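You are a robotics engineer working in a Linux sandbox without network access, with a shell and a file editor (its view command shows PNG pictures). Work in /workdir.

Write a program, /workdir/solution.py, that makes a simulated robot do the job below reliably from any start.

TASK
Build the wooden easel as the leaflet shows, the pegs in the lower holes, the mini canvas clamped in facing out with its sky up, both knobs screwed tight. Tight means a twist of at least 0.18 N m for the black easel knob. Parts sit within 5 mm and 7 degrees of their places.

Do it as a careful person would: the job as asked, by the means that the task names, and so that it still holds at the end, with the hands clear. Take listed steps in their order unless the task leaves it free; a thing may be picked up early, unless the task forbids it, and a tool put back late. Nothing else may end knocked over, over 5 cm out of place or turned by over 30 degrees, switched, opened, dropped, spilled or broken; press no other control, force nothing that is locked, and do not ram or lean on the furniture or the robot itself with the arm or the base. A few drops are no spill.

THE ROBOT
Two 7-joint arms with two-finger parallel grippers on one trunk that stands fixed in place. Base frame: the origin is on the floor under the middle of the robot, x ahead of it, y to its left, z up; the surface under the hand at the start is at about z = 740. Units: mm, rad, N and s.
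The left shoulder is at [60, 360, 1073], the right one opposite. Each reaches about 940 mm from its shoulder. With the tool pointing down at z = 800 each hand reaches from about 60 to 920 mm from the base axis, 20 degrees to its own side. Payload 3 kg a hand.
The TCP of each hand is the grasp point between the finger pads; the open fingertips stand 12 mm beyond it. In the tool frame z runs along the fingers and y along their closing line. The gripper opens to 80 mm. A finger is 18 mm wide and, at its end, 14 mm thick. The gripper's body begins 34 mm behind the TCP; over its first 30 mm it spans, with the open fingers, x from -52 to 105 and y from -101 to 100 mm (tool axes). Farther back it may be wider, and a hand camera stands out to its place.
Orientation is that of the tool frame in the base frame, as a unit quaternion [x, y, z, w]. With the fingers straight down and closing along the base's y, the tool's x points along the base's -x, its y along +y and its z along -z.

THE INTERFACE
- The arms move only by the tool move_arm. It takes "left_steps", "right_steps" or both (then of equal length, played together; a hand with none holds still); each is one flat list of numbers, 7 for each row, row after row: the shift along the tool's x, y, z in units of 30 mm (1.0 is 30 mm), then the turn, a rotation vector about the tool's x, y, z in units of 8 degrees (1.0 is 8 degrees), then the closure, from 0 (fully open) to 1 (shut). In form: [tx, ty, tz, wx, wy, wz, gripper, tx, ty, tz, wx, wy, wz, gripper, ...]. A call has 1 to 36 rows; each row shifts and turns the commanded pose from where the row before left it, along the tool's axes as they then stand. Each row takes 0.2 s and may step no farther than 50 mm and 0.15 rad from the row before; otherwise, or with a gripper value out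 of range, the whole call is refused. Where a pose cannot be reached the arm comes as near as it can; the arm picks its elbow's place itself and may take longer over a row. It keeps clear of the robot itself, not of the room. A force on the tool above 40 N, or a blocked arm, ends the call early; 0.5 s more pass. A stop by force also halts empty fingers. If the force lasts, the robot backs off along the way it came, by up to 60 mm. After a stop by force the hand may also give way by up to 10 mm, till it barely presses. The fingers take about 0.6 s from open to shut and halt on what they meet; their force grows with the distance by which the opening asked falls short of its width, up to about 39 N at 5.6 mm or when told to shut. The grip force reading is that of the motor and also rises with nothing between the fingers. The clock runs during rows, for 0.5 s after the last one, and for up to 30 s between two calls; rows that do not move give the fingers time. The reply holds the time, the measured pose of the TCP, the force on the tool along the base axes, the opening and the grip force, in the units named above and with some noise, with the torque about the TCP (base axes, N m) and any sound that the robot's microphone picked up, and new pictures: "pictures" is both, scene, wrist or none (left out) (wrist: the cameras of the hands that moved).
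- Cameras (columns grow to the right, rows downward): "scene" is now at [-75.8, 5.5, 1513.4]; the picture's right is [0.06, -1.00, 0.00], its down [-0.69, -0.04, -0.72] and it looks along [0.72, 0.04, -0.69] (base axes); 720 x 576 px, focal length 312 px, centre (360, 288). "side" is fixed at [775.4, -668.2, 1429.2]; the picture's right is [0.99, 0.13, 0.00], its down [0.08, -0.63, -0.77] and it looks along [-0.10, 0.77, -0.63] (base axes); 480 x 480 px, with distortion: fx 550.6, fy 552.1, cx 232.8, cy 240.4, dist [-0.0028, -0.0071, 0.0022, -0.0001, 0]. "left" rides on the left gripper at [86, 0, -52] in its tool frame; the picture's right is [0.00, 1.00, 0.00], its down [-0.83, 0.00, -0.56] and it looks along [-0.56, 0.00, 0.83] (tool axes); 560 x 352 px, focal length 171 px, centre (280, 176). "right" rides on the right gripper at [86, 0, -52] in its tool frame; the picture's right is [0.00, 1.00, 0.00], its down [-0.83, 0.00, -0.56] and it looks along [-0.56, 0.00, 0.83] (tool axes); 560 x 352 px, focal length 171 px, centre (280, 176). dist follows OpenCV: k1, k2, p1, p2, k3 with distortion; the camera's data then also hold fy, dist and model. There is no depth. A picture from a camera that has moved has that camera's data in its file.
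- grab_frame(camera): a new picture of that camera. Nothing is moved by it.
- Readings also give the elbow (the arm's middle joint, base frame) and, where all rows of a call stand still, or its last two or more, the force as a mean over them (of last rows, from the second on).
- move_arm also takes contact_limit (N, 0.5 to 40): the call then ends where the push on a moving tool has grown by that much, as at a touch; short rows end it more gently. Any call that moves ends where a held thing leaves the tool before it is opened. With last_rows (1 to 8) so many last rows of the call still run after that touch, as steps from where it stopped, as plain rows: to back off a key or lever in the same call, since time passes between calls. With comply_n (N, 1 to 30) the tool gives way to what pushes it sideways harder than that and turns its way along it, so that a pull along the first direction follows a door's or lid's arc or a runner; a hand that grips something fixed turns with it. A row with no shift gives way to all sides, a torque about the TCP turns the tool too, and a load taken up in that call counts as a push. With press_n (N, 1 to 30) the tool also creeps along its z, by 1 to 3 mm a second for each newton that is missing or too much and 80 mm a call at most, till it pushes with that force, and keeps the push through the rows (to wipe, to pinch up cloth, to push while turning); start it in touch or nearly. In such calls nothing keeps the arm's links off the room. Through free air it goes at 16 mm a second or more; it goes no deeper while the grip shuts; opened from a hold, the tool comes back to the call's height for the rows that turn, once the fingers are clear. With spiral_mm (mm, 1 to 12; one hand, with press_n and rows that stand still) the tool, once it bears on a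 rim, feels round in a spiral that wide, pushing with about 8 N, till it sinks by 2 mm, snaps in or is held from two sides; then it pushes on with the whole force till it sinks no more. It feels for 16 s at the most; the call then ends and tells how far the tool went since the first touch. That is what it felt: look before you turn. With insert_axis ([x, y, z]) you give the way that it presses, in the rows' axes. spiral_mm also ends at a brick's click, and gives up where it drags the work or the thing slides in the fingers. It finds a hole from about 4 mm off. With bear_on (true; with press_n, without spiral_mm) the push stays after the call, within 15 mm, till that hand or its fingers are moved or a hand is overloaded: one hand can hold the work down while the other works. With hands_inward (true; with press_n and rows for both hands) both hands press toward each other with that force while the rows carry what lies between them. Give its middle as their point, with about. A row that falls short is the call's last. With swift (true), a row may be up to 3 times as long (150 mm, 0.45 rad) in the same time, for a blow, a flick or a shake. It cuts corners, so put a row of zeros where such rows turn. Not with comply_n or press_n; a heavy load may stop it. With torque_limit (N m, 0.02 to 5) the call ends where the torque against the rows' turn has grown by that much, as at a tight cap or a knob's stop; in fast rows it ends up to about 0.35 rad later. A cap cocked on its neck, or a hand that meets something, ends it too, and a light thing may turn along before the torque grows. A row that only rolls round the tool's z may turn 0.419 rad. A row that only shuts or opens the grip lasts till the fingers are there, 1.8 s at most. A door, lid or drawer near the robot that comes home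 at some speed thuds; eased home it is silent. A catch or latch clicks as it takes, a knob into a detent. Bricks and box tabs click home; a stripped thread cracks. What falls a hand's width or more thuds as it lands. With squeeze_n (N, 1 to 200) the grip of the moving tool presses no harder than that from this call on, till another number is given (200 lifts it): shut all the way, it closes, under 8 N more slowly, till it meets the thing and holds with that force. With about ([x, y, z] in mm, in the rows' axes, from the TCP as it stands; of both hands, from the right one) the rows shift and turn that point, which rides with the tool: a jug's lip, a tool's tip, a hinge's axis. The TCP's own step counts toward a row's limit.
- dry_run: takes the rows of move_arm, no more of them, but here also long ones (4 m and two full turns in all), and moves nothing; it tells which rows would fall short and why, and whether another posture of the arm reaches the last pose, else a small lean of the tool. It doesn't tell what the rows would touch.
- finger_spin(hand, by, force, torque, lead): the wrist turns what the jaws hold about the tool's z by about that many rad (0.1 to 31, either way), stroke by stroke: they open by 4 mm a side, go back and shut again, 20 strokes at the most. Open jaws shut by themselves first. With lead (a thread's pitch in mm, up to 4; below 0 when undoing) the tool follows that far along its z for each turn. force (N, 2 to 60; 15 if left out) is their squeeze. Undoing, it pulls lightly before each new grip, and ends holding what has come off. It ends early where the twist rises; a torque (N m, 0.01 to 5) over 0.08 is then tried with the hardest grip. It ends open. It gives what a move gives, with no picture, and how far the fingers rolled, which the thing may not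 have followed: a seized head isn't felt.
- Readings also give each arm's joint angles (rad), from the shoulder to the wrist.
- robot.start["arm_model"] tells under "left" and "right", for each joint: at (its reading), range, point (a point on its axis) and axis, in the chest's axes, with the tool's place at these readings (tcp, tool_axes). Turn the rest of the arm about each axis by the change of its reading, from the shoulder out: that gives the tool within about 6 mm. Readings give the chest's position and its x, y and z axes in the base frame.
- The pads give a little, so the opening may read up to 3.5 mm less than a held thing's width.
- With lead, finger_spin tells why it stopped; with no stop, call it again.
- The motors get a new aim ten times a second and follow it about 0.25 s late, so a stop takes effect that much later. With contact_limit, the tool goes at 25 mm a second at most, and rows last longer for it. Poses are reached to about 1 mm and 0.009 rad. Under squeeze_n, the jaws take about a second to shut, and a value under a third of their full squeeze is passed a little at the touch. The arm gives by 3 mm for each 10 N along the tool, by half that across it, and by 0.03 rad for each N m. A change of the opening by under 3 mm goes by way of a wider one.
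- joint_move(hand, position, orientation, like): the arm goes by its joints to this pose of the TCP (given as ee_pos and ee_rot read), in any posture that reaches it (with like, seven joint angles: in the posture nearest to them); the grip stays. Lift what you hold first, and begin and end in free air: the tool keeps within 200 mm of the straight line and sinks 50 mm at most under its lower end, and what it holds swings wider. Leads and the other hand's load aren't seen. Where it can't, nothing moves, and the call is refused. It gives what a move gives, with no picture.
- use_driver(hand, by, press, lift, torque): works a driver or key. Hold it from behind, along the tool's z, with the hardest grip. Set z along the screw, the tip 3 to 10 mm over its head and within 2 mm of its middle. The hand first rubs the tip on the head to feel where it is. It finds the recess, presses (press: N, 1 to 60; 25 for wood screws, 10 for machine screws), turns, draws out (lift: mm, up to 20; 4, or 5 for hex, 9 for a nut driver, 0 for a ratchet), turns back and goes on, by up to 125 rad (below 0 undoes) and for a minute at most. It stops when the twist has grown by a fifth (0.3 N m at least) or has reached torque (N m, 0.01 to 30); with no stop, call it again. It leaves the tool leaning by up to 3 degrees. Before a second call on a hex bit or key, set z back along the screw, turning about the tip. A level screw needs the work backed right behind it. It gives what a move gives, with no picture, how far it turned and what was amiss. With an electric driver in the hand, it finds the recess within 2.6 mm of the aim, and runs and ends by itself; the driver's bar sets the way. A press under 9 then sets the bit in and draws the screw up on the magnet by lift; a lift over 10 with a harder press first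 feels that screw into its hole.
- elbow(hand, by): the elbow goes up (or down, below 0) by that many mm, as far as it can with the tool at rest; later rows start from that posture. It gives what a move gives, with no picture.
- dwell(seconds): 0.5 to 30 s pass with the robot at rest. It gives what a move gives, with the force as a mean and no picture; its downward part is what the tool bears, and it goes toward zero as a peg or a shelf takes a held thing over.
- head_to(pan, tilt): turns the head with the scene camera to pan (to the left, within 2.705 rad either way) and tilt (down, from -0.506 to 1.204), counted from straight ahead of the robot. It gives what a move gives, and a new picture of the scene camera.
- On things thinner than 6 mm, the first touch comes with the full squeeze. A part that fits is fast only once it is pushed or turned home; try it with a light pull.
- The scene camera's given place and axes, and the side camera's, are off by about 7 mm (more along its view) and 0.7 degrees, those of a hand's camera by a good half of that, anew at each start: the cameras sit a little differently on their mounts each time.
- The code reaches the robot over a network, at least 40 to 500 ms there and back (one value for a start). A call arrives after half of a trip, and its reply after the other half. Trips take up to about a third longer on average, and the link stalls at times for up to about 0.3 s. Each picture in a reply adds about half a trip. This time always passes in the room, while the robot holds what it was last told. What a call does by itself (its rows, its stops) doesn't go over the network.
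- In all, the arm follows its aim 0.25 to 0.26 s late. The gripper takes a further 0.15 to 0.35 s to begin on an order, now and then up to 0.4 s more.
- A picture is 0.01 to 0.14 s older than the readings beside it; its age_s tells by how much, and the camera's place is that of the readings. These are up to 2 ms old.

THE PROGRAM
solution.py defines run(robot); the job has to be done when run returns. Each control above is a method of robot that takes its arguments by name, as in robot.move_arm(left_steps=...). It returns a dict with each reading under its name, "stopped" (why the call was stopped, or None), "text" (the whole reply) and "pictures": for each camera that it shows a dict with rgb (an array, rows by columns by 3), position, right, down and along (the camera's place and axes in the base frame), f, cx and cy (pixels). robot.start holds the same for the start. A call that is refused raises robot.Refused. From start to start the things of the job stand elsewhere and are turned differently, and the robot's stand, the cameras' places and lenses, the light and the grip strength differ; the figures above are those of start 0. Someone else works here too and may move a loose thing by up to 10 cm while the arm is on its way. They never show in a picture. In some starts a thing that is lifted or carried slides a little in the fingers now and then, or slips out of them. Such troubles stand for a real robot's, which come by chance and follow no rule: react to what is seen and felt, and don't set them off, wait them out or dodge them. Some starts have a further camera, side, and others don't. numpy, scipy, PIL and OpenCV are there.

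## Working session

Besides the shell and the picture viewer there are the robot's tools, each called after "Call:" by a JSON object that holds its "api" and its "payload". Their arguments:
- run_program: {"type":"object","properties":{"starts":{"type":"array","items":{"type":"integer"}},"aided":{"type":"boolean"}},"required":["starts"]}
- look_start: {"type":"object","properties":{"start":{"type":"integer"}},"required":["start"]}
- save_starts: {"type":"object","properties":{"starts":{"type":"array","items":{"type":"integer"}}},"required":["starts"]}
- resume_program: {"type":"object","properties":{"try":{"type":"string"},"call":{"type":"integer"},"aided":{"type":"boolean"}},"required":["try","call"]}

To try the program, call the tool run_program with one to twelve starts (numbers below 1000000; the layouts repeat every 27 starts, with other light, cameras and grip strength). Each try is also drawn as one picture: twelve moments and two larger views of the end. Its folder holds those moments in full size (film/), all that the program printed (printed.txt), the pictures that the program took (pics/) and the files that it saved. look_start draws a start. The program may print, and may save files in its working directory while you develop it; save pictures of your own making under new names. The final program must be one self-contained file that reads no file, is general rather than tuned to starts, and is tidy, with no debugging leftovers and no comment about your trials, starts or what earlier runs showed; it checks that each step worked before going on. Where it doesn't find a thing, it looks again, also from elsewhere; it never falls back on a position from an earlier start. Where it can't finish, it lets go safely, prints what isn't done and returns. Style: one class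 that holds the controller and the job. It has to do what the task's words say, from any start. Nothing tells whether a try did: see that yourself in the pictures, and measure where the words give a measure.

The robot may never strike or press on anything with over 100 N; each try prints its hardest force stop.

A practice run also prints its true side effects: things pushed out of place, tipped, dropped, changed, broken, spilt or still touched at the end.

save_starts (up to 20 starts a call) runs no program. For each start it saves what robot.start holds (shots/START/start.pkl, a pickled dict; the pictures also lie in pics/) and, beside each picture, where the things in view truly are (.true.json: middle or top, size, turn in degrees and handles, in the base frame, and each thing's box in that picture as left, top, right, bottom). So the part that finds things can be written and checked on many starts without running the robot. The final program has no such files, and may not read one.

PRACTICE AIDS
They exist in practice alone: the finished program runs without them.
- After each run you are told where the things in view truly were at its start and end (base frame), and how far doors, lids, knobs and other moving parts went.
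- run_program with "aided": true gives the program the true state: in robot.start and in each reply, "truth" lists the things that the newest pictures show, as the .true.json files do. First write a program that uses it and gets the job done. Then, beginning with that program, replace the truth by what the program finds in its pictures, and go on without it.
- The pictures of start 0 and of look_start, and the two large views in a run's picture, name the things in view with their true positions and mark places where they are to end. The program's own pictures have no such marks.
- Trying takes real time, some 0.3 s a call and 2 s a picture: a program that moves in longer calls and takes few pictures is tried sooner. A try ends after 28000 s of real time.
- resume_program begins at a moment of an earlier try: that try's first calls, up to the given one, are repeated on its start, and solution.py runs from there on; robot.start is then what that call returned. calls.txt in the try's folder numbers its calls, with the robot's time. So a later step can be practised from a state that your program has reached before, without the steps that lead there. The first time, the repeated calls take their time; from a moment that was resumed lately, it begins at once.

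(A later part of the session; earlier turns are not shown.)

```bash
cd /workdir; cat src/s_job.py
```

```text
    # ------------------------------------------------------------ taking, carrying and letting go

    def confirm(self, hand, part, spread=0):
        """Looks at a loose part and takes up its exact place; spread widens the search (mm)."""
        starts = [moved(part.pose, spread * np.array([x, y, 0])) for x, y in FEELING[:7 if spread else 1]]
        merit = self.best_of([self.look(hand)], part, starts, 2.5, 3 if spread else 1.5)
        if merit < (FOUND if part.kind in SPINS else SURE):
            self.place(part, None)
            raise RuntimeError('the %s is not where it was' % part.kind)

    def take(self, plan):
        part, hand, grip = plan.part, plan.hand, plan.grip
        self.grip[hand], self.opening[hand], part.pose = grip, grip.opening, part.pose @ plan.spin
        at = part.pose @ grip.slack @ grip.pose
        self.travel(hand, at @ HOVER, [at])
        self.confirm(hand, part)
        part.home, at, self.at_work[hand] = part.pose, part.pose @ grip.slack @ grip.pose, True
        if grip.mode == 'press':
            self.line(hand, moved(at, 8 * Z))
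            if self.line(hand, moved(at, -6 * Z), step=1.5, contact_limit=2):
                raise RuntimeError('the fingers do not feel the %s' % part.kind)
            self.line(hand, moved(self.aim[hand], -5.5 * Z))
        else:
            self.line(hand, at @ shift(z=-32))
            if not self.line(hand, at, step=4, contact_limit=4):
                if apart(self.tool[hand], at)[0] > 3.5:
                    raise RuntimeError('the hand meets something on its way to the %s' % part.kind)
                self.line(hand, moved(self.aim[hand], 0.8 * Z))
            else:
                self.settle(hand, at)
            self.fingers(hand, 0, squeeze_n=8 if grip.mode == 'soft' else 200)
            if abs(self.width[hand] - grip.width) > (3 if grip.mode == 'firm' else 9):
                raise RuntimeError('the fingers did not close on the %s' % part.kind)
            self.place(part, part.pose @ grip.slack)
        if part.kind not in SPINS:
            self.confirm(hand, part)
        self.in_tool[hand] = inverse(self.aim[hand]) @ part.pose
        if grip.mode == 'firm':     # the pads centre the part and square it up
            off = inverse(self.tool[hand]) @ part.pose @ grip.pose
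            self.in_tool[hand] = twist(np.r_[off[:3, 3] * (1, 0, 1), rotvec(off[:3, :3]) * Y]) @ inverse(grip.pose)
        self.held[hand] = part
        if grip.lift and not self.line(hand, moved(self.aim[hand], grip.lift * Z), step=8):
            raise RuntimeError('the %s does not lift' % part.kind)

    def holding(self, hand, T):
        """The tool's pose with the held part at T."""
        return T @ inverse(self.in_tool[hand])

    def offset(self, hand, frame):
        return (inverse(frame) @ self.held[hand].pose)[:3, 3]

    def carry(self, hand, poses, then=()):
        tools = [self.holding(hand, T) for T in (*poses, *then)]
        if self.grip[hand].lift:
            self.travel(hand, tools[0], tools[1:])
        if len(poses) > 1 and not self.drive(hand, through([self.aim[hand], *tools[1:len(poses)]], 8, 4)):
            raise RuntimeError('the %s was stopped on its way' % self.held[hand].kind)

    def bring(self, hand, T):
        self.line(hand, self.holding(hand, T), step=10)
        self.settle(hand, self.holding(hand, T), 0.4)

    def push(self, hand, frame, height, force, step=1.0):
        """Moves the held part along the frame's z to a height, or till it is stopped. Tells how far it got."""
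        goal = moved(self.aim[hand], (height - self.offset(hand, frame)[2]) * frame[:3, 2])
        self.line(hand, goal, step, contact_limit=force)
        return self.offset(hand, frame)[2]

    def let_go(self, hand, back=45):
        grip, self.held[hand] = self.grip[hand], None
        if grip.mode == 'press':
            self.line(hand, moved(self.aim[hand], 15 * Z), step=5)
        else:
            self.fingers(hand, grip.opening, squeeze_n=200)
        self.withdraw(hand, back)

    def withdraw(self, hand, back=45):
        self.line(hand, self.aim[hand] @ shift(z=-20), step=5)
        self.line(hand, self.aim[hand] @ shift(z=20 - back))
        self.at_work[hand] = False

    def set_down(self, hand, T):
        """Lowers the held part on to the table at T, lets go and looks whether it stays there."""
        part, level = self.held[hand], pose(T[:3, 3])
        if self.grip[hand].lift:
            self.settle(hand, self.aim[hand])
            height = self.push(hand, level, -8, 1.5 if part.kind == 'peg' else 3, 1.5 if part.kind == 'peg' else 3)
            if height > (7 if part.kind == 'peg' else 20):
                raise RuntimeError('the %s does not reach the table' % part.kind)
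        self.let_go(hand, 45 if self.grip[hand].lift else 70)
        self.place(part, T)
        self.confirm(hand, part, 0 if self.grip[hand].lift else 12)

    def relocate(self, plan):
        self.take(plan)
        self.carry(plan.hand, plan.way.poses[:-1], plan.way.poses[-1:])
        self.set_down(plan.hand, plan.way.poses[-1])
        self.rest(plan.hand)

    # ------------------------------------------------------------ making room

    def on_free_table(self, part, poses, gap, more=()):
        """The gap between the part and other things at each pose; 0 where it is too small or off the table."""
        poses = np.array(poses)
        gaps = clearance(poses, self.shape(part), self.surroundings(part) + list(more), 60 if part.kind == 'peg' else 32)
        corners = apply_all(poses, lattice(SOLIDS[part.kind]))
        return np.where((gaps >= gap) & (self.inside_table(corners).min(1) > 5), gaps, 0)

    def level_way(self, part, goal, angle, lift, cost):
        """The way that takes the part level over the table, turning by the angle; None if it is not free."""
        middle = (part.pose @ bulk(part.kind)[0])[:3, 3]
        travel = (goal @ bulk(part.kind)[0])[:3, 3] - middle
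        poses = [pose(middle + t * travel + lift * Z) @ turn(Z, t * angle) @ pose(-middle) @ part.pose
                 for t in np.linspace(0, 1, 9)]
        gaps = clearance(through(poses, 10, 4), self.shape(part), self.surroundings(part), 10)
        at_start = clearance(poses[0], self.shape(part), self.surroundings(part), 10)[0]
        if gaps.min() < min(8, at_start - 0.5):
            return None
        return SimpleNamespace(poses=poses + [moved(poses[-1], -lift * Z)], cost=cost)

    def grip_cost(self, part, poses, hands=HANDS):
        """For each of the part's poses, the cost of the best plain grip with one of the hands."""
        grips = [grip for grip in GRIPS[part.kind] if grip.fits and grip.cost == 0]
        costs = [self.ease(hand, part, np.array(poses) @ spin, grips)
                 for hand in hands for spin in spins_of(part.kind)[::4]]
        return np.min(costs, (0, 2))

    def able_hands(self, part, poses, grips):
        """The hands that can hold the part at each of the poses; failing that, both."""
        return [hand for hand in HANDS if all(
            self.ease(hand, part, T @ spins_of(part.kind)[::2], grips, True).min() < np.inf for T in poses)] or HANDS

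    def open_steps(self, kind):
        return [step for step in STEPS if step.kind == kind and not self.is_done(step)]

    def later_plans(self, part, T):
        """Plans that take the part from T to each of its open seats, when the easel has got that far."""
        future = self.future()
        others = [other for other in self.known([part, self.base])
                  if other.seat is None and clearance(other.pose, SOLIDS[other.kind], future)[0] > 0]
        base, twin = copy.copy(self.base), copy.copy(part)
        base.pose, twin.pose = self.site, T
        for step in self.open_steps(part.kind):
            trial = self.imagine(placed(self.site, built(step.number)))
            trial.base, trial.parts = base, [base, twin, *others]
            yield trial.plan_step(step, [twin])

    def spots(self, part, keep_out):
        """Ways to free places on the table from which the part can be taken easily."""
        centre, half = bulk(part.kind)
        middle, length = (part.pose @ centre)[:3, 3], (part.pose @ centre)[:3, half.argmax()]
        level = turn(Z, -np.degrees(np.arctan2(length[1], length[0]))) @ pose(-middle) @ part.pose
        level = moved(level, (TABLE - apply(level, lattice(SOLIDS[part.kind]))[:, 2].min()) * Z)
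        places = list(itertools.product(range(540, 801, 30), range(-560, 661, 20),
                                        [0] if part.kind in SPINS else [0, 90, 180, 270]))
        poses = np.array([shift(x, y) @ turn(Z, angle) @ level for x, y, angle in places])
        gaps = self.on_free_table(part, poses, 20, keep_out)
        middles = (poses @ centre)[:, :3, 3]
        away = np.linalg.norm(middles - self.site[:3, 3], axis=1)
        stretch = np.min([np.linalg.norm((middles - self.arm[hand].points[1])[:, :2], axis=1)
                          for hand in self.able_hands(part, [part.pose], GRIPS[part.kind])], 0)
        costs = ((-0.08 if part.kind == 'upright' else 0.03) * away - gaps + 0.5 * np.maximum(stretch - 700, 0)
                 + 0.5 * np.maximum(60 - self.inside_table(middles), 0) + 0.1 * np.maximum(middles[:, 0] - 680, 0))
        best = {tuple(np.array(places[i]) // 60): i for i in np.argsort(-costs) if gaps[i]}
        best = np.array(list(best.values()), int)
        if len(best):
            seats = [self.site @ RAIL @ step.seat for step in self.open_steps(part.kind) if step.kind == 'knob']
            hands = self.able_hands(part, seats, GRIPS[part.kind][:1])
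            costs[best] += self.imagine(self.future()).grip_cost(part, poses[best], hands)
        ways, tried, spins = [], [], spins_of(part.kind)[::3]
        for i in best[np.argsort(costs[best])]:
            if len(tried) == 16 or len(ways) >= 4 * len(spins) or costs[i] == np.inf:
                break
            if all(max(apart(poses[i], T)) > 35 + 4 * len(tried) for T in tried):
                tried.append(poses[i])
                if part.kind == 'canvas' or all(self.later_plans(part, poses[i])):
                    ways += [SimpleNamespace(poses=[moved(T, 45 * Z), T], cost=costs[i]) for T in poses[i] @ spins]
        return ways

    def draw_near(self, part):
        """Slides a part that the fingers cannot get at to where they can."""
        ways = []
        for distance, angle in itertools.product((30, 60, 100, 150, 200), ROUND):
            goal = moved(part.pose, apply(turn(Z, angle), distance * X))
            if self.on_free_table(part, [goal], 15)[0]:
                ways.append(self.level_way(part, goal, 0, 0, 0.1 * distance))
        ways = [way for way in ways if way]
        if ways:
            costs = self.grip_cost(part, [way.poses[-1] for way in ways])
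            ways = [SimpleNamespace(poses=way.poses, cost=way.cost + cost)
                    for way, cost in zip(ways, costs) if cost < np.inf]
        plan = self.choose(part, DRAGS.get(part.kind), ways)
        if plan is None:
            raise RuntimeError('no hand gets at the %s' % part.kind)
        self.relocate(plan)

    def put_aside(self, part, keep_out):
        """Moves the part to a free place. Tells whether a hand could get at it."""
        plan = self.choose(part, GRIPS[part.kind], self.spots(part, keep_out))
        if plan:
            self.relocate(plan)
        return bool(plan)

    def future(self):
        """The room that the easel will take."""
        return placed(self.site, SOLIDS['base'] + built(3))

    def corridor(self):
        """The room that the base needs on its way to the site, and the hands around it there."""
        stations = np.linspace(self.base.pose[:3, 3], self.site[:3, 3], 4)
        sweep = [box((-r, -s, 0), (r, s, 60), pose(at)) for at in stations for r, s in ((145, 85), (85, 145), (120, 120))]
        return sweep * int(apart(self.base.pose, self.site)[0] > 40) + [box((-150, -140, 0), (150, 110, 300), self.site)]

    def choose_site(self):
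        """A place near the robot where both hands can work on the easel, its front to the robot."""
        others = [part for part in self.known(self.group(self.base)) if part.kind not in ('upright', 'peg')]
        sites = np.array([shift(x, y, TABLE) @ turn(Z, -90) for x in range(610, 681, 10) for y in range(-60, 101, 10)])
        gaps = clearance(sites, SOLIDS['base'], self.room + self.solids(others), 25)
        margins = np.array([self.inside_table(apply(T, lattice(SOLIDS['base']))).min() for T in sites])
        costs = 0.5 * sites[:, 0, 3] + 0.4 * np.abs(sites[:, 1, 3] + 10) - gaps + 1000 * ((gaps < 10) | (margins < 6))
        self.site = sites[np.argmin(costs)]

    def clear_site(self):
        self.choose_site()
        for _ in range(8):
            corridor = self.corridor()
            in_way = [part for kind in ('upright', 'peg') for part in self.loose(kind)
                      if clearance(part.pose, SOLIDS[part.kind], corridor)[0] < 0]
            if not any(self.put_aside(part, corridor) for part in in_way):
                stuck = [part for part in in_way if part.kind == 'upright']
                if not stuck:
                    return
                self.draw_near(stuck[0])

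    def set_base(self):
        """Brings the base to the site, if need be in several moves."""
        base = self.base
        for _ in range(6):
            self.clear_site()
            distance, angle = apart(base.pose, self.site)
            if distance < 12 and angle < 3:
                self.site = base.pose
                return
            angle = (heading(self.site) - heading(base.pose) + 180) % 360 - 180
            angles = [angle] + [angle - np.copysign(360, angle)] * int(abs(angle) > 120)
            ways = {'carry': [], 'drag': []}
            for whole, share, turned in itertools.product(angles, (1, 0.75, 0.5, 0.3), (1, 0.7, 0.4, 0)):
                goal = moved(base.pose, share * (self.site - base.pose)[:3, 3]) @ turn(Z, turned * whole)
                cost = (1 - share) * distance + (1 - turned) * abs(whole) + 80 * (share * turned < 1)
                if self.on_free_table(base, [goal], 8)[0]:
                    lifted = (self.level_way(base, goal, turned * whole, lift, cost + lift) for lift in (12, 35, 65))
                    ways['carry'].append(next(filter(None, lifted), None))
                    ways['drag'].append(self.level_way(base, goal, turned * whole, 0, cost))
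            plan = (self.choose(base, GRIPS['base'], list(filter(None, ways['carry'])))
                    or self.choose(base, DRAGS['base'], list(filter(None, ways['drag']))))
            if plan is None:
                break
            self.relocate(plan)
        raise RuntimeError('the base cannot be brought near')

    def gather_pegs(self):
        """Brings forward the pegs that could not be reached past the erected easel."""
        for peg in self.loose('peg'):
            costs = [plan.grip.cost if plan else np.inf for plan in self.later_plans(peg, peg.pose)]
< truncated lines 266-271 >
...se('canvas')[0]
        home = canvas.pose
        shoulder = self.arm['right' if peg.pose[1, 3] < 0 else 'left'].points[1]
        reach = [box((-70, -70, 0), (70, 70, 200), pose(at * (1, 1, 0) + TABLE * Z))
                 for at in np.linspace(peg.pose[:3, 3], shoulder, 12)[:4]]
        if not self.put_aside(canvas, reach + grown(self.future(), 10)):
            raise RuntimeError('no hand gets at a peg')
        moved_peg = self.put_aside(peg, self.corridor() + grown(placed(home, SOLIDS['canvas']), 30))
        plan = self.choose(canvas, GRIPS['canvas'], [SimpleNamespace(poses=[moved(home, 45 * Z), home], cost=0)])
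        if plan:
            self.relocate(plan)
        if not moved_peg:
            raise RuntimeError('no hand gets at a peg')

    # ------------------------------------------------------------ fitting the parts

    def rail(self):
        return self.base.pose @ RAIL

    def fitted(self, kind):
        return [part for part in self.group(self.base) if part.kind == kind]

    def is_done(self, step):
        return any(part.seat is not None and part.step is step for part in self.parts)

    def plan_step(self, step, parts):
        seat = self.rail() @ step.seat
        start = seat @ shift(0, step.aside, step.top + 16)
        ways = [SimpleNamespace(poses=[start @ turn(Z, angle), seat @ turn(Z, angle)], cost=0, turn=angle)
                for angle in step.turns]
        grips = [grip for grip in GRIPS[step.kind] if grip.fits]
        return next(filter(None, (self.choose(part, grips, ways) for part in parts)), None)

    def inspect(self, views, *more):
        """Finds how the easel and each of its parts stand, and fits further freedoms to the same views.

        Tells how well the views bear out the parts that these freedoms move."""
        group = self.group(self.base)
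        for part in group[1:]:
            part.seat = part.step.seat
        self.place(self.base, self.base.pose)
        easel = self.sliding(group, 1.5, 0.7)
        plays = [self.freedom([part], part.pose @ shift(z=SOCKET / 2), *PLAY[part.kind]) for part in group[1:]]
        loose = [play for play in plays if play.parts[0].kind in ('upright', 'peg', 'canvas')]
        mounting = dict(self.mounting)
        self.fit(views, [easel, *self.wobble(), *plays, *more], scan=[easel, *loose, *more])
        self.merits = merits = [max(self.support(views, part) for part in group[:4])]
        merits += [self.support(views, freedom.parts[0]) for freedom in more]
        self.mounting = mounting
        for part in group[1:]:
            part.seat = inverse(self.rail()) @ part.pose
        if merits[0] < FOUND:
            self.place(self.base, None)
            raise RuntimeError('the easel is not where it was')
        return min(merits)

    def take_aim(self, hand, step, closely):
        """Looks how the held part and the easel stand to each other; closely, from a second side too."""
        part, other = self.held[hand], OTHER[hand]
        ends = [apply(part.pose, 2 * Z), apply(self.rail() @ step.seat, (step.top + 1) * Z)]
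        second = self.peer(other, ends, np.outer((1, -1), self.tool[hand][:3, 1])) if closely else self.look(other)
        in_fingers = self.freedom([part], self.tool[hand], (1.5, 0.3, 1.5), (0.2, 1, 0.2))
        if self.inspect([second, self.look(hand)], in_fingers) < FOUND:
            raise RuntimeError('the %s does not lie in the fingers as it should' % part.kind)
        self.in_tool[hand] = inverse(self.tool[hand]) @ part.pose

    def opening_for(self, step):
        """The step's seat, set off by as much as the uprights lean where the part meets them."""
        rail, x = self.rail(), step.seat[0, 3]
        if step.kind == 'upright':
            return rail @ step.seat
        height = apply(step.seat, step.gate * Z)[2]
        tops = np.array(sorted(apply(part.seat, (SOCKET + height) * Z).tolist() for part in self.fitted('upright')))
        share = 0.5 + x / 120
        off = (1 - share) * tops[0] + share * tops[1] - (x, 0, height)
        across = tops[1] - tops[0]
        return rail @ shift(*off[:2]) @ turn(Z, np.degrees(np.arctan2(across[1], across[0])) * (x == 0)) @ step.seat

    def thread(self, hand, step, angle, places):
        """Feels for the opening and pushes the held part home. Tells whether it got there."""
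        mouth, seat = self.opening_for(step), self.rail() @ step.seat
        gate = step.gate
        for x, y in step.feel * np.array(places):
            self.bring(hand, mouth @ shift(x, y, step.top + 4) @ turn(Z, angle))
            height = self.push(hand, mouth, gate - 3, 3, 1 if step.top - gate < 10 else 2)
            if height < gate:
                break
            if height > step.top + 4:
                raise RuntimeError('something is in the way of the %s' % step.kind)
            self.push(hand, mouth, step.top + 4, 8, 4)
        else:
            return False
        if step.kind == 'knob':
            return self.screw(hand)
        if gate > 60:       # the uprights guide it from here
            self.line(hand, self.holding(hand, seat @ shift(z=8)), step=5, contact_limit=step.force)
        for force in (1, 1.6, 2.4):
            if self.push(hand, seat, -5, force * step.force, 1.5) < 3.5:
                return True
            self.push(hand, seat, self.offset(hand, seat)[2] + 2, 8)
        return False

    def plug(self, hand, step, angle):
        """Sets an upright into its socket: one corner first, then straightened against two walls."""
        socket = self.rail() @ step.seat @ shift(z=SOCKET) @ turn(Z, angle)
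        toward = np.sign(apply(self.in_tool[hand], [X, Y])[:, 2] - self.in_tool[hand][2, 3] + 1e-3)
        side = -toward * (1, 1) if abs(self.in_tool[hand][2, 0]) > 0.5 else -toward

        def corner_at(inward, height, lean, **options):
            T = socket @ pose((*side * inward, height)) @ turn((-side[1], side[0], 0), lean) @ pose((*-8 * side, 0))
            self.line(hand, self.holding(hand, T), **options)
            return apply(inverse(socket) @ self.held[hand].pose, (*8 * side, 0))

        corner_at(4.5, 4, 12)
        corner = corner_at(4.5, -5, 12, step=2, contact_limit=2)
        corner_at(10, corner[2] - 0.5, 12, step=2)
        corner = corner_at(10, corner[2] - 6, 12, step=2, contact_limit=3)
        corner_at(corner[:2] * side, corner[2] - 1.5, 0, step=3, degrees=2)
        return corner_at(8.3, -SOCKET - 7, 0, step=3, contact_limit=step.force)[2] < 4 - SOCKET

    def screw(self, hand):
        """Takes a new grip, true to the stud, and turns the knob down till it is tight."""
        knob, self.held[hand] = self.held[hand], None
        self.fingers(hand, self.grip[hand].opening)
        self.settle(hand, knob.pose @ self.grip[hand].pose, 0.4)
        for _ in range(5):
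            reply = self.note(self.robot.finger_spin(hand=hand, by=16, force=15, torque=0.25, lead=1.0))
            self.aim[hand] = self.tool[hand]
            if 'torque asked for' in (reply['stopped'] or ''):
                return True
        raise RuntimeError('the knob does not come tight')

    def fit_part(self, step):
        """One step of the leaflet: fetches a part, fits it and looks whether it sits."""
        if self.is_done(step):
            return
        for _ in range(3):
            parts = self.loose(step.kind)
            if not parts:
                raise RuntimeError('the %s is not to be seen' % step.kind)
            plan = self.plan_step(step, parts)
            if plan:
                break
            if step.kind in DRAGS or not self.put_aside(parts[0], self.corridor()):
                self.draw_near(parts[0])
        else:
            raise RuntimeError('the %s cannot be brought to its place' % step.kind)
        part, hand = plan.part, plan.hand
        self.take(plan)
        self.carry(hand, plan.way.poses[:1], plan.way.poses[1:])
        for again, places in enumerate([FEELING[:1] + FEELING[:7]] * 2 + [FEELING] * 2):
            self.take_aim(hand, step, again or step.kind in SPINS)
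            if (self.plug(hand, step, plan.way.turn) if step.kind == 'upright'
                    else self.thread(hand, step, plan.way.turn, places)):
                break
            self.push(hand, self.rail() @ step.seat, step.top + 10, 15, 4)
            self.bring(hand, plan.way.poses[0])
        else:
            raise RuntimeError('the %s does not go in' % step.kind)
        self.let_go(hand)
        if not self.sits([self.look(each) for each in HANDS], part, step, FOUND):
            raise RuntimeError('the %s does not sit in its place' % part.kind)
        self.rest(hand)

    def sits(self, views, part, step, least):
        """Whether the views show the part at the step's seat. If so, it counts as fitted."""
        part.seat, part.step = step.seat, step
        self.place(self.base, self.base.pose)
        merit = self.inspect(views, self.freedom([part], part.pose, (0, 0, 2), (0, 0, 0)))
        if merit < least or apart(part.seat, step.seat)[0] > 4.5:
            part.seat = part.pose = None
        return part.seat is not None

    def approach(self, part, pushes, hands=HANDS):
        """Brings closed fingertips before a fitted part. Tells the hand, and its pose with the part at its seat."""
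        part.pose = self.rail() @ part.step.seat
        plan = self.choose(part, pushes, [SimpleNamespace(poses=[part.pose], cost=0)], hands)
        if plan is None:
            raise RuntimeError('no hand gets at the %s' % part.kind)
        hand, push = plan.hand, part.step.seat @ plan.spin @ plan.grip.pose
        self.opening[hand] = 0.0
        self.travel(hand, self.rail() @ push @ HOVER, [self.rail() @ push])
        self.inspect([self.look(each) for each in HANDS])
        self.settle(hand, self.rail() @ push @ HOVER)
        self.at_work[hand], self.grip[hand] = True, None
        return hand, self.rail() @ push

    def centre_canvas(self):
        """Pushes the canvas to the middle from both sides."""
        for side in ('one side', 'other side'):
            hand, at = self.approach(self.fitted('canvas')[0], PUSHES[side])
            if self.line(hand, at @ shift(z=-5), step=2, contact_limit=5):
                self.aim[hand] = self.tool[hand]
                self.line(hand, at, step=1.5, contact_limit=5)
            short = apart(self.tool[hand], at)[0]
            self.withdraw(hand)
            self.rest(hand)
            if short > 4:
                raise RuntimeError('the canvas does not slide to the middle')

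    def press_peg(self, peg, hand, slope):
        """Taps a peg home. A rising push frees one that the ledge's weight has jammed."""
        hand, at = self.approach(peg, PUSHES['head'], [hand])
        rise = slope * self.rail()[:3, 2]
        self.line(hand, at @ shift(z=-18))
        for _ in range(4):
            self.aim[hand] = self.tool[hand]
            self.line(hand, moved(at @ shift(z=-10), -4 * rise))
            self.line(hand, moved(at @ shift(z=6), 10 * rise), step=1.5, contact_limit=12)
            short = -(inverse(at) @ self.tool[hand])[2, 3]
            if short < 1.5:
                break
        self.withdraw(hand)
        if short > 4.5:
            raise RuntimeError('a peg does not go home')

    def press_pegs(self, *slopes):
        """Pushes home the pegs, which creep out while a knob is turned. One hand holds the easel down."""
        self.holder = OTHER[self.holder]
        holder, at = self.approach(self.fitted('crown')[0], PUSHES['top'], [self.holder])
        self.line(holder, at @ shift(z=-10))
        if self.line(holder, at @ shift(z=8), step=1.5, contact_limit=2):
            raise RuntimeError('the fingers do not feel the crown')
        self.drive(holder, [self.aim[holder]] * 6, press_n=15, bear_on=True)
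        self.aim[holder] = self.tool[holder]
        for slope, peg in itertools.product(slopes, self.fitted('peg')):
            self.press_peg(peg, OTHER[holder], slope)
        self.rest(OTHER[holder])
        self.withdraw(holder)
        self.rest(holder)
        self.holder = OTHER[holder]

    def look_over(self):
        """Looks from both sides whether every part sits in its place."""
        middle = [apply(peg.pose, 47 * Z) for peg in self.fitted('peg')] + [apply(self.rail(), (0, -30, 150))]
        sights = [self.peer(hand, middle, [self.base.pose[:3, :3] @ (0.7 * OUTWARD[hand], 1, -0.2)]) for hand in HANDS]
        self.inspect(sights)
        for part in self.group(self.base)[1:]:
            distance, angle = apart(part.seat, part.step.seat)
            DEBUG2(self, sights, part, distance, angle)
            if distance > 7 or angle > 7:
                raise RuntimeError('the %s does not sit in its place' % part.kind)

    # ------------------------------------------------------------ the job

    def find_parts(self):
        if not self.surveys:
            self.survey()
        missing = [part.kind for part in self.parts if part.pose is None and part.kind not in FIXTURES]
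        if missing:
            raise RuntimeError('not to be seen: ' + ', '.join(missing))

    def clear_hands(self):
        """Puts back what a hand still holds, and takes the arms out of the way."""
        for hand in sorted(HANDS, key=lambda hand: self.tool[hand][0, 3], reverse=True):
            self.aim[hand] = self.tool[hand]
            part = self.held[hand]
            if part and self.grip[hand].lift:
                self.carry(hand, [moved(part.home, 45 * Z)], [part.home])
                self.set_down(hand, part.home)
            elif self.at_work[hand]:
                (self.let_go if self.grip[hand] else self.withdraw)(hand)
            self.rest(hand)

    def attempt(self, action, *arguments):
        try:
            action(*arguments)
        except (RuntimeError, self.robot.Refused) as trouble:
            print('Trouble:', trouble)
            return False
        return True

    def run(self, first=0):
        tasks = [('finding the parts', self.find_parts), ('setting up the base', self.set_base),
                 ('gathering the pegs', self.gather_pegs)]
        tasks += [('fitting the ' + step.kind, self.fit_part, step) for step in STEPS]
        tasks.insert(-1, ('pushing the pegs home', self.press_pegs, 0.3))
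        tasks += [('centring the canvas', self.centre_canvas), ('pushing the pegs home', self.press_pegs, 0.3, 0),
                  ('the last look', self.look_over)]
        for i, (_, *task) in enumerate(tasks):
            if i < first: continue
            self.TASK(i)
            for _ in range(5):
                if self.attempt(*task):
                    break
                any(self.attempt(self.clear_hands) for _ in range(3))
                self.attempt(self.survey)
            else:
                print('Not done:', ', '.join(task[0] for task in tasks[i:]))
                return
        print('The easel is built.')


def run(robot):
    Easel(robot).run()
```

```bash
cd /workdir; sed -n 262,275p src/s_job.py; cat src/m_motion.py
```

```text
    def gather_pegs(self):
        """Brings forward the pegs that could not be reached past the erected easel."""
        for peg in self.loose('peg'):
            costs = [plan.grip.cost if plan else np.inf for plan in self.later_plans(peg, peg.pose)]
            if max(costs) > 30 and not self.put_aside(peg, self.corridor()) and max(costs) == np.inf:
                self.reach_past_canvas(peg)

    def reach_past_canvas(self, peg):
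        """Stands the canvas on the table for a while, to get at a peg that is behind it."""
        canvas = self.loose('canvas')[0]
        home = canvas.pose
        shoulder = self.arm['right' if peg.pose[1, 3] < 0 else 'left'].points[1]
        reach = [box((-70, -70, 0), (70, 70, 200), pose(at * (1, 1, 0) + TABLE * Z))
                 for at in np.linspace(peg.pose[:3, 3], shoulder, 12)[:4]]


# ---------------------------------------------------------------- the controller

HANDS = ('left', 'right')
OTHER = {'left': 'right', 'right': 'left'}
OUTWARD = {'left': 1, 'right': -1}
CELL, GRID_CORNER, GRID_SIZE = 2.0, np.array([440.0, -700.0]), (330, 800)    # the map of the table
TABLE, LAYER = 740.0, 4.0   # the table's height, and the spacing of the map's layers above it
TABLETOP = [box((480, -1500, TABLE - 200), (1400, 900, TABLE))]
HOVER = shift(0, 0, -45)    # where the hand waits before a grip
STATIONS = {    # places of a hand's camera for a survey: x, y, height, bearing, tilt
    'left': [(520, 380, 320, 0, 0), (520, 80, 320, 0, 10), (680, 130, 290, -90, 34),
             (850, 130, 300, 180, 30), (860, 400, 300, 180, 30), (660, 540, 300, -90, 20)],
    'right': [(520, -330, 320, 0, 0), (520, -60, 320, 0, 10), (680, -120, 290, 90, 34),
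              (850, -130, 300, 180, 30), (870, -380, 300, 180, 30), (640, -400, 300, 90, 25)]}
CAMERA = shift(86, 0, -52) @ turn(Y, -34) @ turn(Z, 90)     # a hand's camera in the tool's frame
SIGHTS = np.array([turn(Z, bearing) @ turn(Y, 90 + dip) @ shift(z=-distance) @ turn(Z, roll)    # cameras round a point
                   for bearing in range(0, 360, 20) for dip in (5, 25, 50, 75)
                   for distance in (160, 210, 270) for roll in range(30, 360, 60)])
FIXTURES = ('stand', 'block')
FOUND, SURE = 0.25, 0.42    # how well the pictures must bear out a part: from afar and from near by
KNOB_FOUND = 0.5            # any small black thing looks somewhat like a knob


class Easel:
    """Finds the parts with the hands' cameras and builds the easel. A step that does not work
    raises RuntimeError; the robot then clears its hands, looks again and repeats the step."""

    def __init__(self, robot):
        self.robot = robot
        start = robot.start
        chest = pose(start['chest position'], np.array(start['chest axes']).T)
        self.arm = {hand: arm_from_model(start['arm_model'][hand], chest) for hand in HANDS}
        self.held, self.in_tool, self.grip, self.at_work = (dict.fromkeys(HANDS) for _ in range(4))
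        self.note(start)
        self.aim = dict(self.tool)
        self.opening = dict.fromkeys(HANDS, 80.0)
        self.parts = [SimpleNamespace(kind=kind, pose=None, seat=None, step=None) for kind in (
            'base trough ledge clamp canvas stand knob knob block upright upright crown peg peg').split()]
        self.base = self.parts[0]
        self.room = [box((500, -900, TABLE), (1100, 900, TABLE + 160)),     # until the table is mapped
                     box((1000, -900, TABLE), (1200, 900, TABLE + 310))]
        self.clutter, self.outline = [], None
        self.mounting = dict.fromkeys(HANDS, shift())
        self.table_tone = {}
        self.surveys = 0
        self.holder = 'right'   # the hand that did not hold the easel down last
        self.reserve = 0.01     # how near a joint may come to its limit

    # ------------------------------------------------------------ readings and rows

    def note(self, reply):
        self.reply = reply
        self.tool = {hand: pose(reply[hand + '_ee_pos'],
                                Rotation.from_quat(reply[hand + '_ee_rot']).as_matrix())
                     for hand in HANDS}
        self.joints = {hand: np.array(reply[hand + '_joint angles']) for hand in HANDS}
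        self.width = {hand: reply[hand + '_grip_width'] for hand in HANDS}
        for hand, part in self.held.items():
            if part:
                self.place(part, self.tool[hand] @ self.in_tool[hand])
        return reply

    def drive(self, hand, poses, **options):
        """Runs the tool through the poses, one row each. Tells whether it got to the end."""
        for first in range(0, len(poses), 36):
            rows, at = [], self.aim[hand]
            for T in poses[first:first + 36]:
                step, at = inverse(at) @ T, T
                rows += [*step[:3, 3] / 30, *np.degrees(rotvec(step[:3, :3])) / 8,
                         1 - self.opening[hand] / 80]
            steps = {hand + '_steps': [float(value) for value in rows]}
            reply = self.note(self.robot.move_arm(pictures='none', **steps, **options))
            distance, angle = apart(self.tool[hand], at)
            arrived = not reply['stopped'] and distance < 9 and angle < 4
            self.aim[hand] = at if arrived else self.tool[hand]
            if self.held[hand] and self.width[hand] < self.grip[hand].width / 2:
                part, self.held[hand] = self.held[hand], None
                self.place(part, None)
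                raise RuntimeError('the %s slipped out of the fingers' % part.kind)
            if not arrived:
                return False
        return True

    def line(self, hand, goal, step=20, degrees=5, **options):
        return self.drive(hand, between(self.aim[hand], goal, step, degrees), **options)

    def settle(self, hand, goal, tolerance=0.5):
        """Steps on till the measured pose, not just the commanded one, is at the goal."""
        for _ in range(3):
            distance, angle = apart(self.tool[hand], goal)
            if distance < tolerance and angle < 0.3:
                break
            self.aim[hand] = self.tool[hand]
            if not self.line(hand, goal, contact_limit=4):
                break

    def fingers(self, hand, opening, **options):
        self.opening[hand] = float(np.clip(opening, 0, 80))
        self.drive(hand, [self.aim[hand]], **options)

    # ------------------------------------------------------------ where things are

    def known(self, but=()):
        return [part for part in self.parts
                if part.pose is not None and not any(part is other for other in but)]

    def missing(self):
        return [part for part in self.parts if part.pose is None and part.kind not in FIXTURES]

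    def loose(self, kind):
        return [part for part in self.known() if part.kind == kind and part.seat is None]

    def group(self, part):
        """The part and, if it is the base, all that has been fitted to it."""
        return [part] + [other for other in self.parts if part is self.base and other.seat is not None]

    def place(self, part, T):
        part.pose = T
        for other in self.group(part)[1:]:
            other.pose = None if T is None else T @ RAIL @ other.seat

    def shape(self, part):
        return SOLIDS[part.kind] + [solid for other in self.group(part)[1:]
                                    for solid in placed(RAIL @ other.seat, SOLIDS[other.kind])]

    def solids(self, parts, shapes=SOLIDS):
        return [solid for part in parts for solid in placed(part.pose, shapes[part.kind])]

    def surroundings(self, part):
        return self.room + self.solids(self.known(self.group(part)))

    def obstacles(self, hand, but=()):
        """Everything on the table that the hand does not hold, and the other arm."""
        held = self.group(self.held[hand]) if self.held[hand] else []
        return self.room + self.solids(self.known([*but, *held])) + self.arm_boxes(OTHER[hand])

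    def arm_boxes(self, hand):
        middles, radii = link_spheres(self.arm[hand], self.joints[hand])
        boxes = [(pose(middle), np.full(3, 0.85 * r)) for middle, r in zip(middles[0], radii)]
        return boxes + placed(self.tool[hand], PALM + finger_boxes(self.width[hand]))

    def body(self, hand):
        part = self.held[hand]
        if part is None:
            return PALM + finger_boxes(self.opening[hand])
        return PALM + finger_boxes(self.width[hand]) + placed(self.in_tool[hand], self.shape(part))

    def inside_table(self, points):
        """How far each point lies within the table's outline."""
        edges = unit(np.roll(self.outline, -1, 0) - self.outline)
        return ((points[..., None, :2] - self.outline) * edges[:, ::-1] * (-1, 1)).sum(-1).min(-1)

    # ------------------------------------------------------------ planning the arms' ways

    def link_gaps(self, hand, Q, obstacles):
        middles, radii = link_spheres(self.arm[hand], Q)
        return (point_gaps(middles, within(obstacles, middles, 140) + TABLETOP).min(-1) - radii).min(-1)

    def postures(self, hand, targets):
        """For each target, postures that reach it, and how much joint room each has."""
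        arm, targets = self.arm[hand], np.asarray(targets).reshape(-1, 4, 4)
        seeds = np.array([[0, 0.4, 0, 1.8, wrist, 1.0, roll]
                          for wrist in (-1.8, 0, 1.8) for roll in (-2.6, -0.8, 1.0)])
        Q = np.tile(seeds, (len(targets), 1, 1))
        way = targets[:, :3, 3] - 200 * targets[:, :3, 2] - arm.points[1]
        Q[..., 0] = (np.arctan2(way[:, 1], way[:, 0]) * arm.axes[0, 2])[:, None]
        Q, reached = solve(arm, np.repeat(targets, len(seeds), 0), Q.reshape(-1, 7), 45, 0.12)
        room = np.where(reached, joint_room(arm, Q), -1)
        if reached.any():
            room[reached] = np.minimum(room[reached], self.link_gaps(hand, Q[reached], self.obstacles(hand)) / 25)
        return Q.reshape(len(targets), -1, 7), room.reshape(len(targets), -1)

    def follow(self, hand, paths, start):
        """The postures that the arm goes through along each path, and whether it can."""
        arm, length = self.arm[hand], max(map(len, paths))
        poses = np.array([path + path[-1:] * (length - len(path)) for path in paths])
        Q, track = np.broadcast_to(start, (len(paths), 7)), []
        possible, least = np.ones(len(paths), bool), np.minimum(self.reserve, joint_room(arm, Q) - 0.01)
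        for i in range(length):
            after, reached = solve(arm, poses[:, i], Q, 8)
            possible &= reached & (np.abs(after - Q).max(1) < 0.7) & (joint_room(arm, after) > least)
            Q = after
            track.append(Q)
        return poses, np.stack(track, 1), possible

    def candidates(self, hand, goal):
        """Paths to the goal: over arches of several heights, with the turns that suit the joints."""
        arm, start, now = self.arm[hand], self.aim[hand], self.joints[hand]
        Q, room = self.postures(hand, [goal])
        ends = []
        for i in np.argsort(np.abs(Q[0] - now).sum(1)):
            if room[0, i] > 0 and all(np.abs(Q[0, i] - q).max() > 0.8 for q in ends):
                ends.append(Q[0, i])
        swings = [[start, goal]] + [
            [start, *forward(arm, now + np.linspace(0, 1, 5)[1:-1, None] * (q - now))[0], goal] for q in ends[:3]]
        top = max(start[2, 3], goal[2, 3])
        for swing, lift, pull in itertools.product(swings, (0, 40, 100, 170, 260), (0, 0.6)):
            corners = [T[:3, 3] + (top + lift - T[2, 3]) * (Z + pull * unit((arm.points[1] - T[:3, 3]) * (1, 1, 0)))
                       for T in (start, goal)]
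            stations = [pose(at, T[:3, :3]) for at, T in zip(np.linspace(*corners, len(swing)), swing)]
            yield through([start, *stations, goal], 28 if self.held[hand] else 35, 7)

    def route(self, hand, goal, then=()):
        """Rows through free air to the goal, from which the arm can go on through `then`."""
        paths = list(self.candidates(hand, goal))
        poses, track, possible = self.follow(hand, paths, self.joints[hand])
        _, onward, goes_on = self.follow(hand, [through([goal, *then], 30, 7)] * len(paths), track[:, -1])
        obstacles, body = self.obstacles(hand), self.body(hand)
        needed = [min(12, clearance([self.aim[hand], goal], body, boxes).min() - 1.5)
                  for boxes in (obstacles, TABLETOP)]
        best = np.inf, None
        for k in sorted(np.nonzero(possible & goes_on)[0], key=lambda k: len(paths[k])):
            n = len(paths[k])
            if n > best[0]:
                break
            gaps = [clearance(poses[k, :n], body, boxes) for boxes in (obstacles, TABLETOP)]
            links = self.link_gaps(hand, np.r_[track[k, :n], onward[k]], obstacles)
            if (np.min(gaps, 1) < needed).any() or links.min() < min(0, links[0] - 1):
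                continue
            room = joint_room(self.arm[hand], np.r_[track[k, n // 4:], onward[k]]).min()
            cost = (n + 0.5 * np.maximum(30 - np.min([*gaps, links[:n] + 15], 0), 0).sum()
                    + 150 * max(0.3 - room, 0))
            if self.held[hand]:
                middles = (poses[k, :n] @ self.in_tool[hand] @ bulk(self.held[hand].kind)[0])[:, :3, 3]
                cost += 0.1 * np.maximum(30 - self.inside_table(middles), 0).sum()
            if cost < best[0]:
                best = cost, paths[k]
        return best[1]

    def go(self, hand, path):
        """Drives a planned path; the last rows make up for the drift on the way."""
        if path is None:
            raise RuntimeError('the %s hand finds no way' % hand)
        for rows in filter(None, (path[:-3], path[-3:])):
            if not self.drive(hand, through([self.aim[hand], *rows], 48, 8.4)):
                raise RuntimeError('the %s hand was stopped on its way' % hand)
            self.aim[hand] = self.tool[hand]

    def travel(self, hand, goal, then=()):
        self.go(hand, self.route(hand, goal, then))

    def way_out(self, hand):
        """Rows that take the hand up and back to the robot, if need be first backing off."""
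        for back in (0, 70, 140, 210):
            start = self.aim[hand] @ shift(z=-back)
            trial, out = self.imagine(), through([self.aim[hand], start], 25, 5) * bool(back)
            trial.reserve = self.reserve
            if out and not trial.slide(hand, out):
                break
            for y in (430, 250, 100):
                goal = shift(430, y * OUTWARD[hand], TABLE + 330) @ DOWN
                for T in (goal, pose(goal[:3, 3], start[:3, :3]), goal @ turn(Z, 150), goal @ turn(Z, -150)):
                    path = trial.route(hand, T)
                    if path:
                        return out + path
        return None

    def rest(self, hand):
        """Puts the arm out of the way, in its plain posture."""
        arm, goal = self.arm[hand], shift(430, 430 * OUTWARD[hand], TABLE + 330) @ DOWN
        posture = solve(arm, goal, [0, 0, 0, 2.2, 0, 1.0, 0])[0][0]
        if max(apart(self.aim[hand], goal)) > 8:
            path = self.way_out(hand)
            if path:
                self.go(hand, path)
            else:
                self.line(hand, moved(self.aim[hand], (-30, 0, 70)), contact_limit=8)
                swing, obstacles = np.linspace(self.joints[hand], posture, 40), self.obstacles(hand)
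                if (clearance(forward(arm, swing)[0], self.body(hand), obstacles + TABLETOP).min() < 10
                        or self.link_gaps(hand, swing, obstacles).min() < -10):
                    raise RuntimeError('the %s hand cannot get clear' % hand)
        if np.abs(posture - self.joints[hand]).max() > 0.3:
            self.note(self.robot.joint_move(
                hand=hand, position=goal[:3, 3].tolist(), like=posture.tolist(),
                orientation=Rotation.from_matrix(goal[:3, :3]).as_quat().tolist()))
            self.aim[hand] = self.tool[hand]

    # ------------------------------------------------------------ choosing hand, grip and way

    def imagine(self, more_room=()):
        """A copy of the controller to plan with."""
        trial = copy.copy(self)
        for name in ('aim', 'tool', 'joints', 'opening', 'width', 'held', 'in_tool'):
            setattr(trial, name, dict(getattr(self, name)))
        trial.room, trial.reserve = self.room + list(more_room), 0.06
        return trial

    def ease(self, hand, part, poses, grips, taking=False):
        """The cost of holding the part at each pose with each grip; infinite where the hand cannot."""
        tools = np.array(poses)[:, None] @ np.array([grip.slack @ grip.pose if taking else grip.pose for grip in grips])
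        openings = np.array([grip.opening for grip in grips])
        obstacles, gaps = self.obstacles(hand, [part]), np.zeros(tools.shape[:2])
        for opening in set(openings):
            body, alike = PALM + finger_boxes(opening), tools[:, openings == opening]
            gaps[:, openings == opening] = np.min(
                [clearance(alike, body, obstacles, 10), clearance(alike @ HOVER, body, obstacles, 10),
                 8 * clearance(alike, body, TABLETOP, 2)], 0).reshape(len(poses), -1)
        costs = np.where(gaps > 1, 4 * np.maximum(10 - gaps, 0), np.inf)
        free = np.isfinite(costs)
        if free.any():
            Q, room = self.postures(hand, tools[free])
            hovers = np.repeat(tools[free] @ HOVER, Q.shape[1], 0)
            Q, reached = solve(self.arm[hand], hovers, Q.reshape(-1, 7), 6)
            room = np.minimum(room, np.where(reached, joint_room(self.arm[hand], Q), -1).reshape(room.shape)).max(1)
            costs[free] += np.where(room > 0.05, 150 * np.maximum(0.35 - room, 0), np.inf)
        return costs

    def slide(self, hand, path, but=()):
        """In imagination: runs the hand through the poses. Tells whether it can, without touching."""
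        track, possible = self.follow(hand, [path], self.joints[hand])[1:]
        body, obstacles = PALM + finger_boxes(self.width[hand]), self.obstacles(hand, but)
        gaps = clearance([self.aim[hand], *path], body, obstacles, 3)
        self.aim[hand], self.tool[hand], self.joints[hand] = path[-1], path[-1], track[0, -1]
        return possible[0] and gaps.min() > min(1, gaps[0] - 0.5)

    def glide(self, hand, tools, *but):
        """In imagination: goes through free air to the first pose and straight on through the others."""
        path = self.route(hand, tools[0], tools[1:])
        return path and self.slide(hand, path + through(tools, 15, 5), but)

    def rehearse(self, plan):
        trial, hand, grip = self.imagine(), plan.hand, plan.grip
        at = plan.part.pose @ plan.spin @ grip.slack @ grip.pose
        trial.opening[hand] = trial.width[hand] = grip.opening
        if not trial.glide(hand, [at @ HOVER, at, moved(at, grip.lift * Z)], plan.part):
            return False
        trial.held[hand], trial.in_tool[hand], trial.width[hand] = plan.part, inverse(grip.pose), grip.width
        return trial.glide(hand, [T @ grip.pose for T in plan.way.poses], plan.part)

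    def choose(self, part, grips, ways, hands=HANDS):
        """The best hand, grip and way; a way lists the part's poses from free air to its place."""
        spins = spins_of(part.kind)
        plans = []
        for hand in hands if grips and ways else ():
            taking = self.ease(hand, part, part.pose @ spins, grips, True) + [grip.cost for grip in grips]
            best = [i for i in np.argsort(taking.min(0))[:max(10, 400 // len(ways))] if taking[:, i].min() < np.inf]
            if best:
                placing = self.ease(hand, part, [way.poses[-1] for way in ways], [grips[i] for i in best])
                plans += [SimpleNamespace(part=part, hand=hand, grip=grips[i], way=way, spin=spins[k],
                                          cost=taking[k, i] + cost + way.cost)
                          for way, costs in zip(ways, placing) for i, cost in zip(best, costs)
                          for k in np.nonzero(taking[:, i] + cost < np.inf)[0]]
        plans.sort(key=lambda plan: plan.cost)
        return next(filter(self.rehearse, plans[:8] + plans[8::len(plans) // 20 + 1]), None)
```

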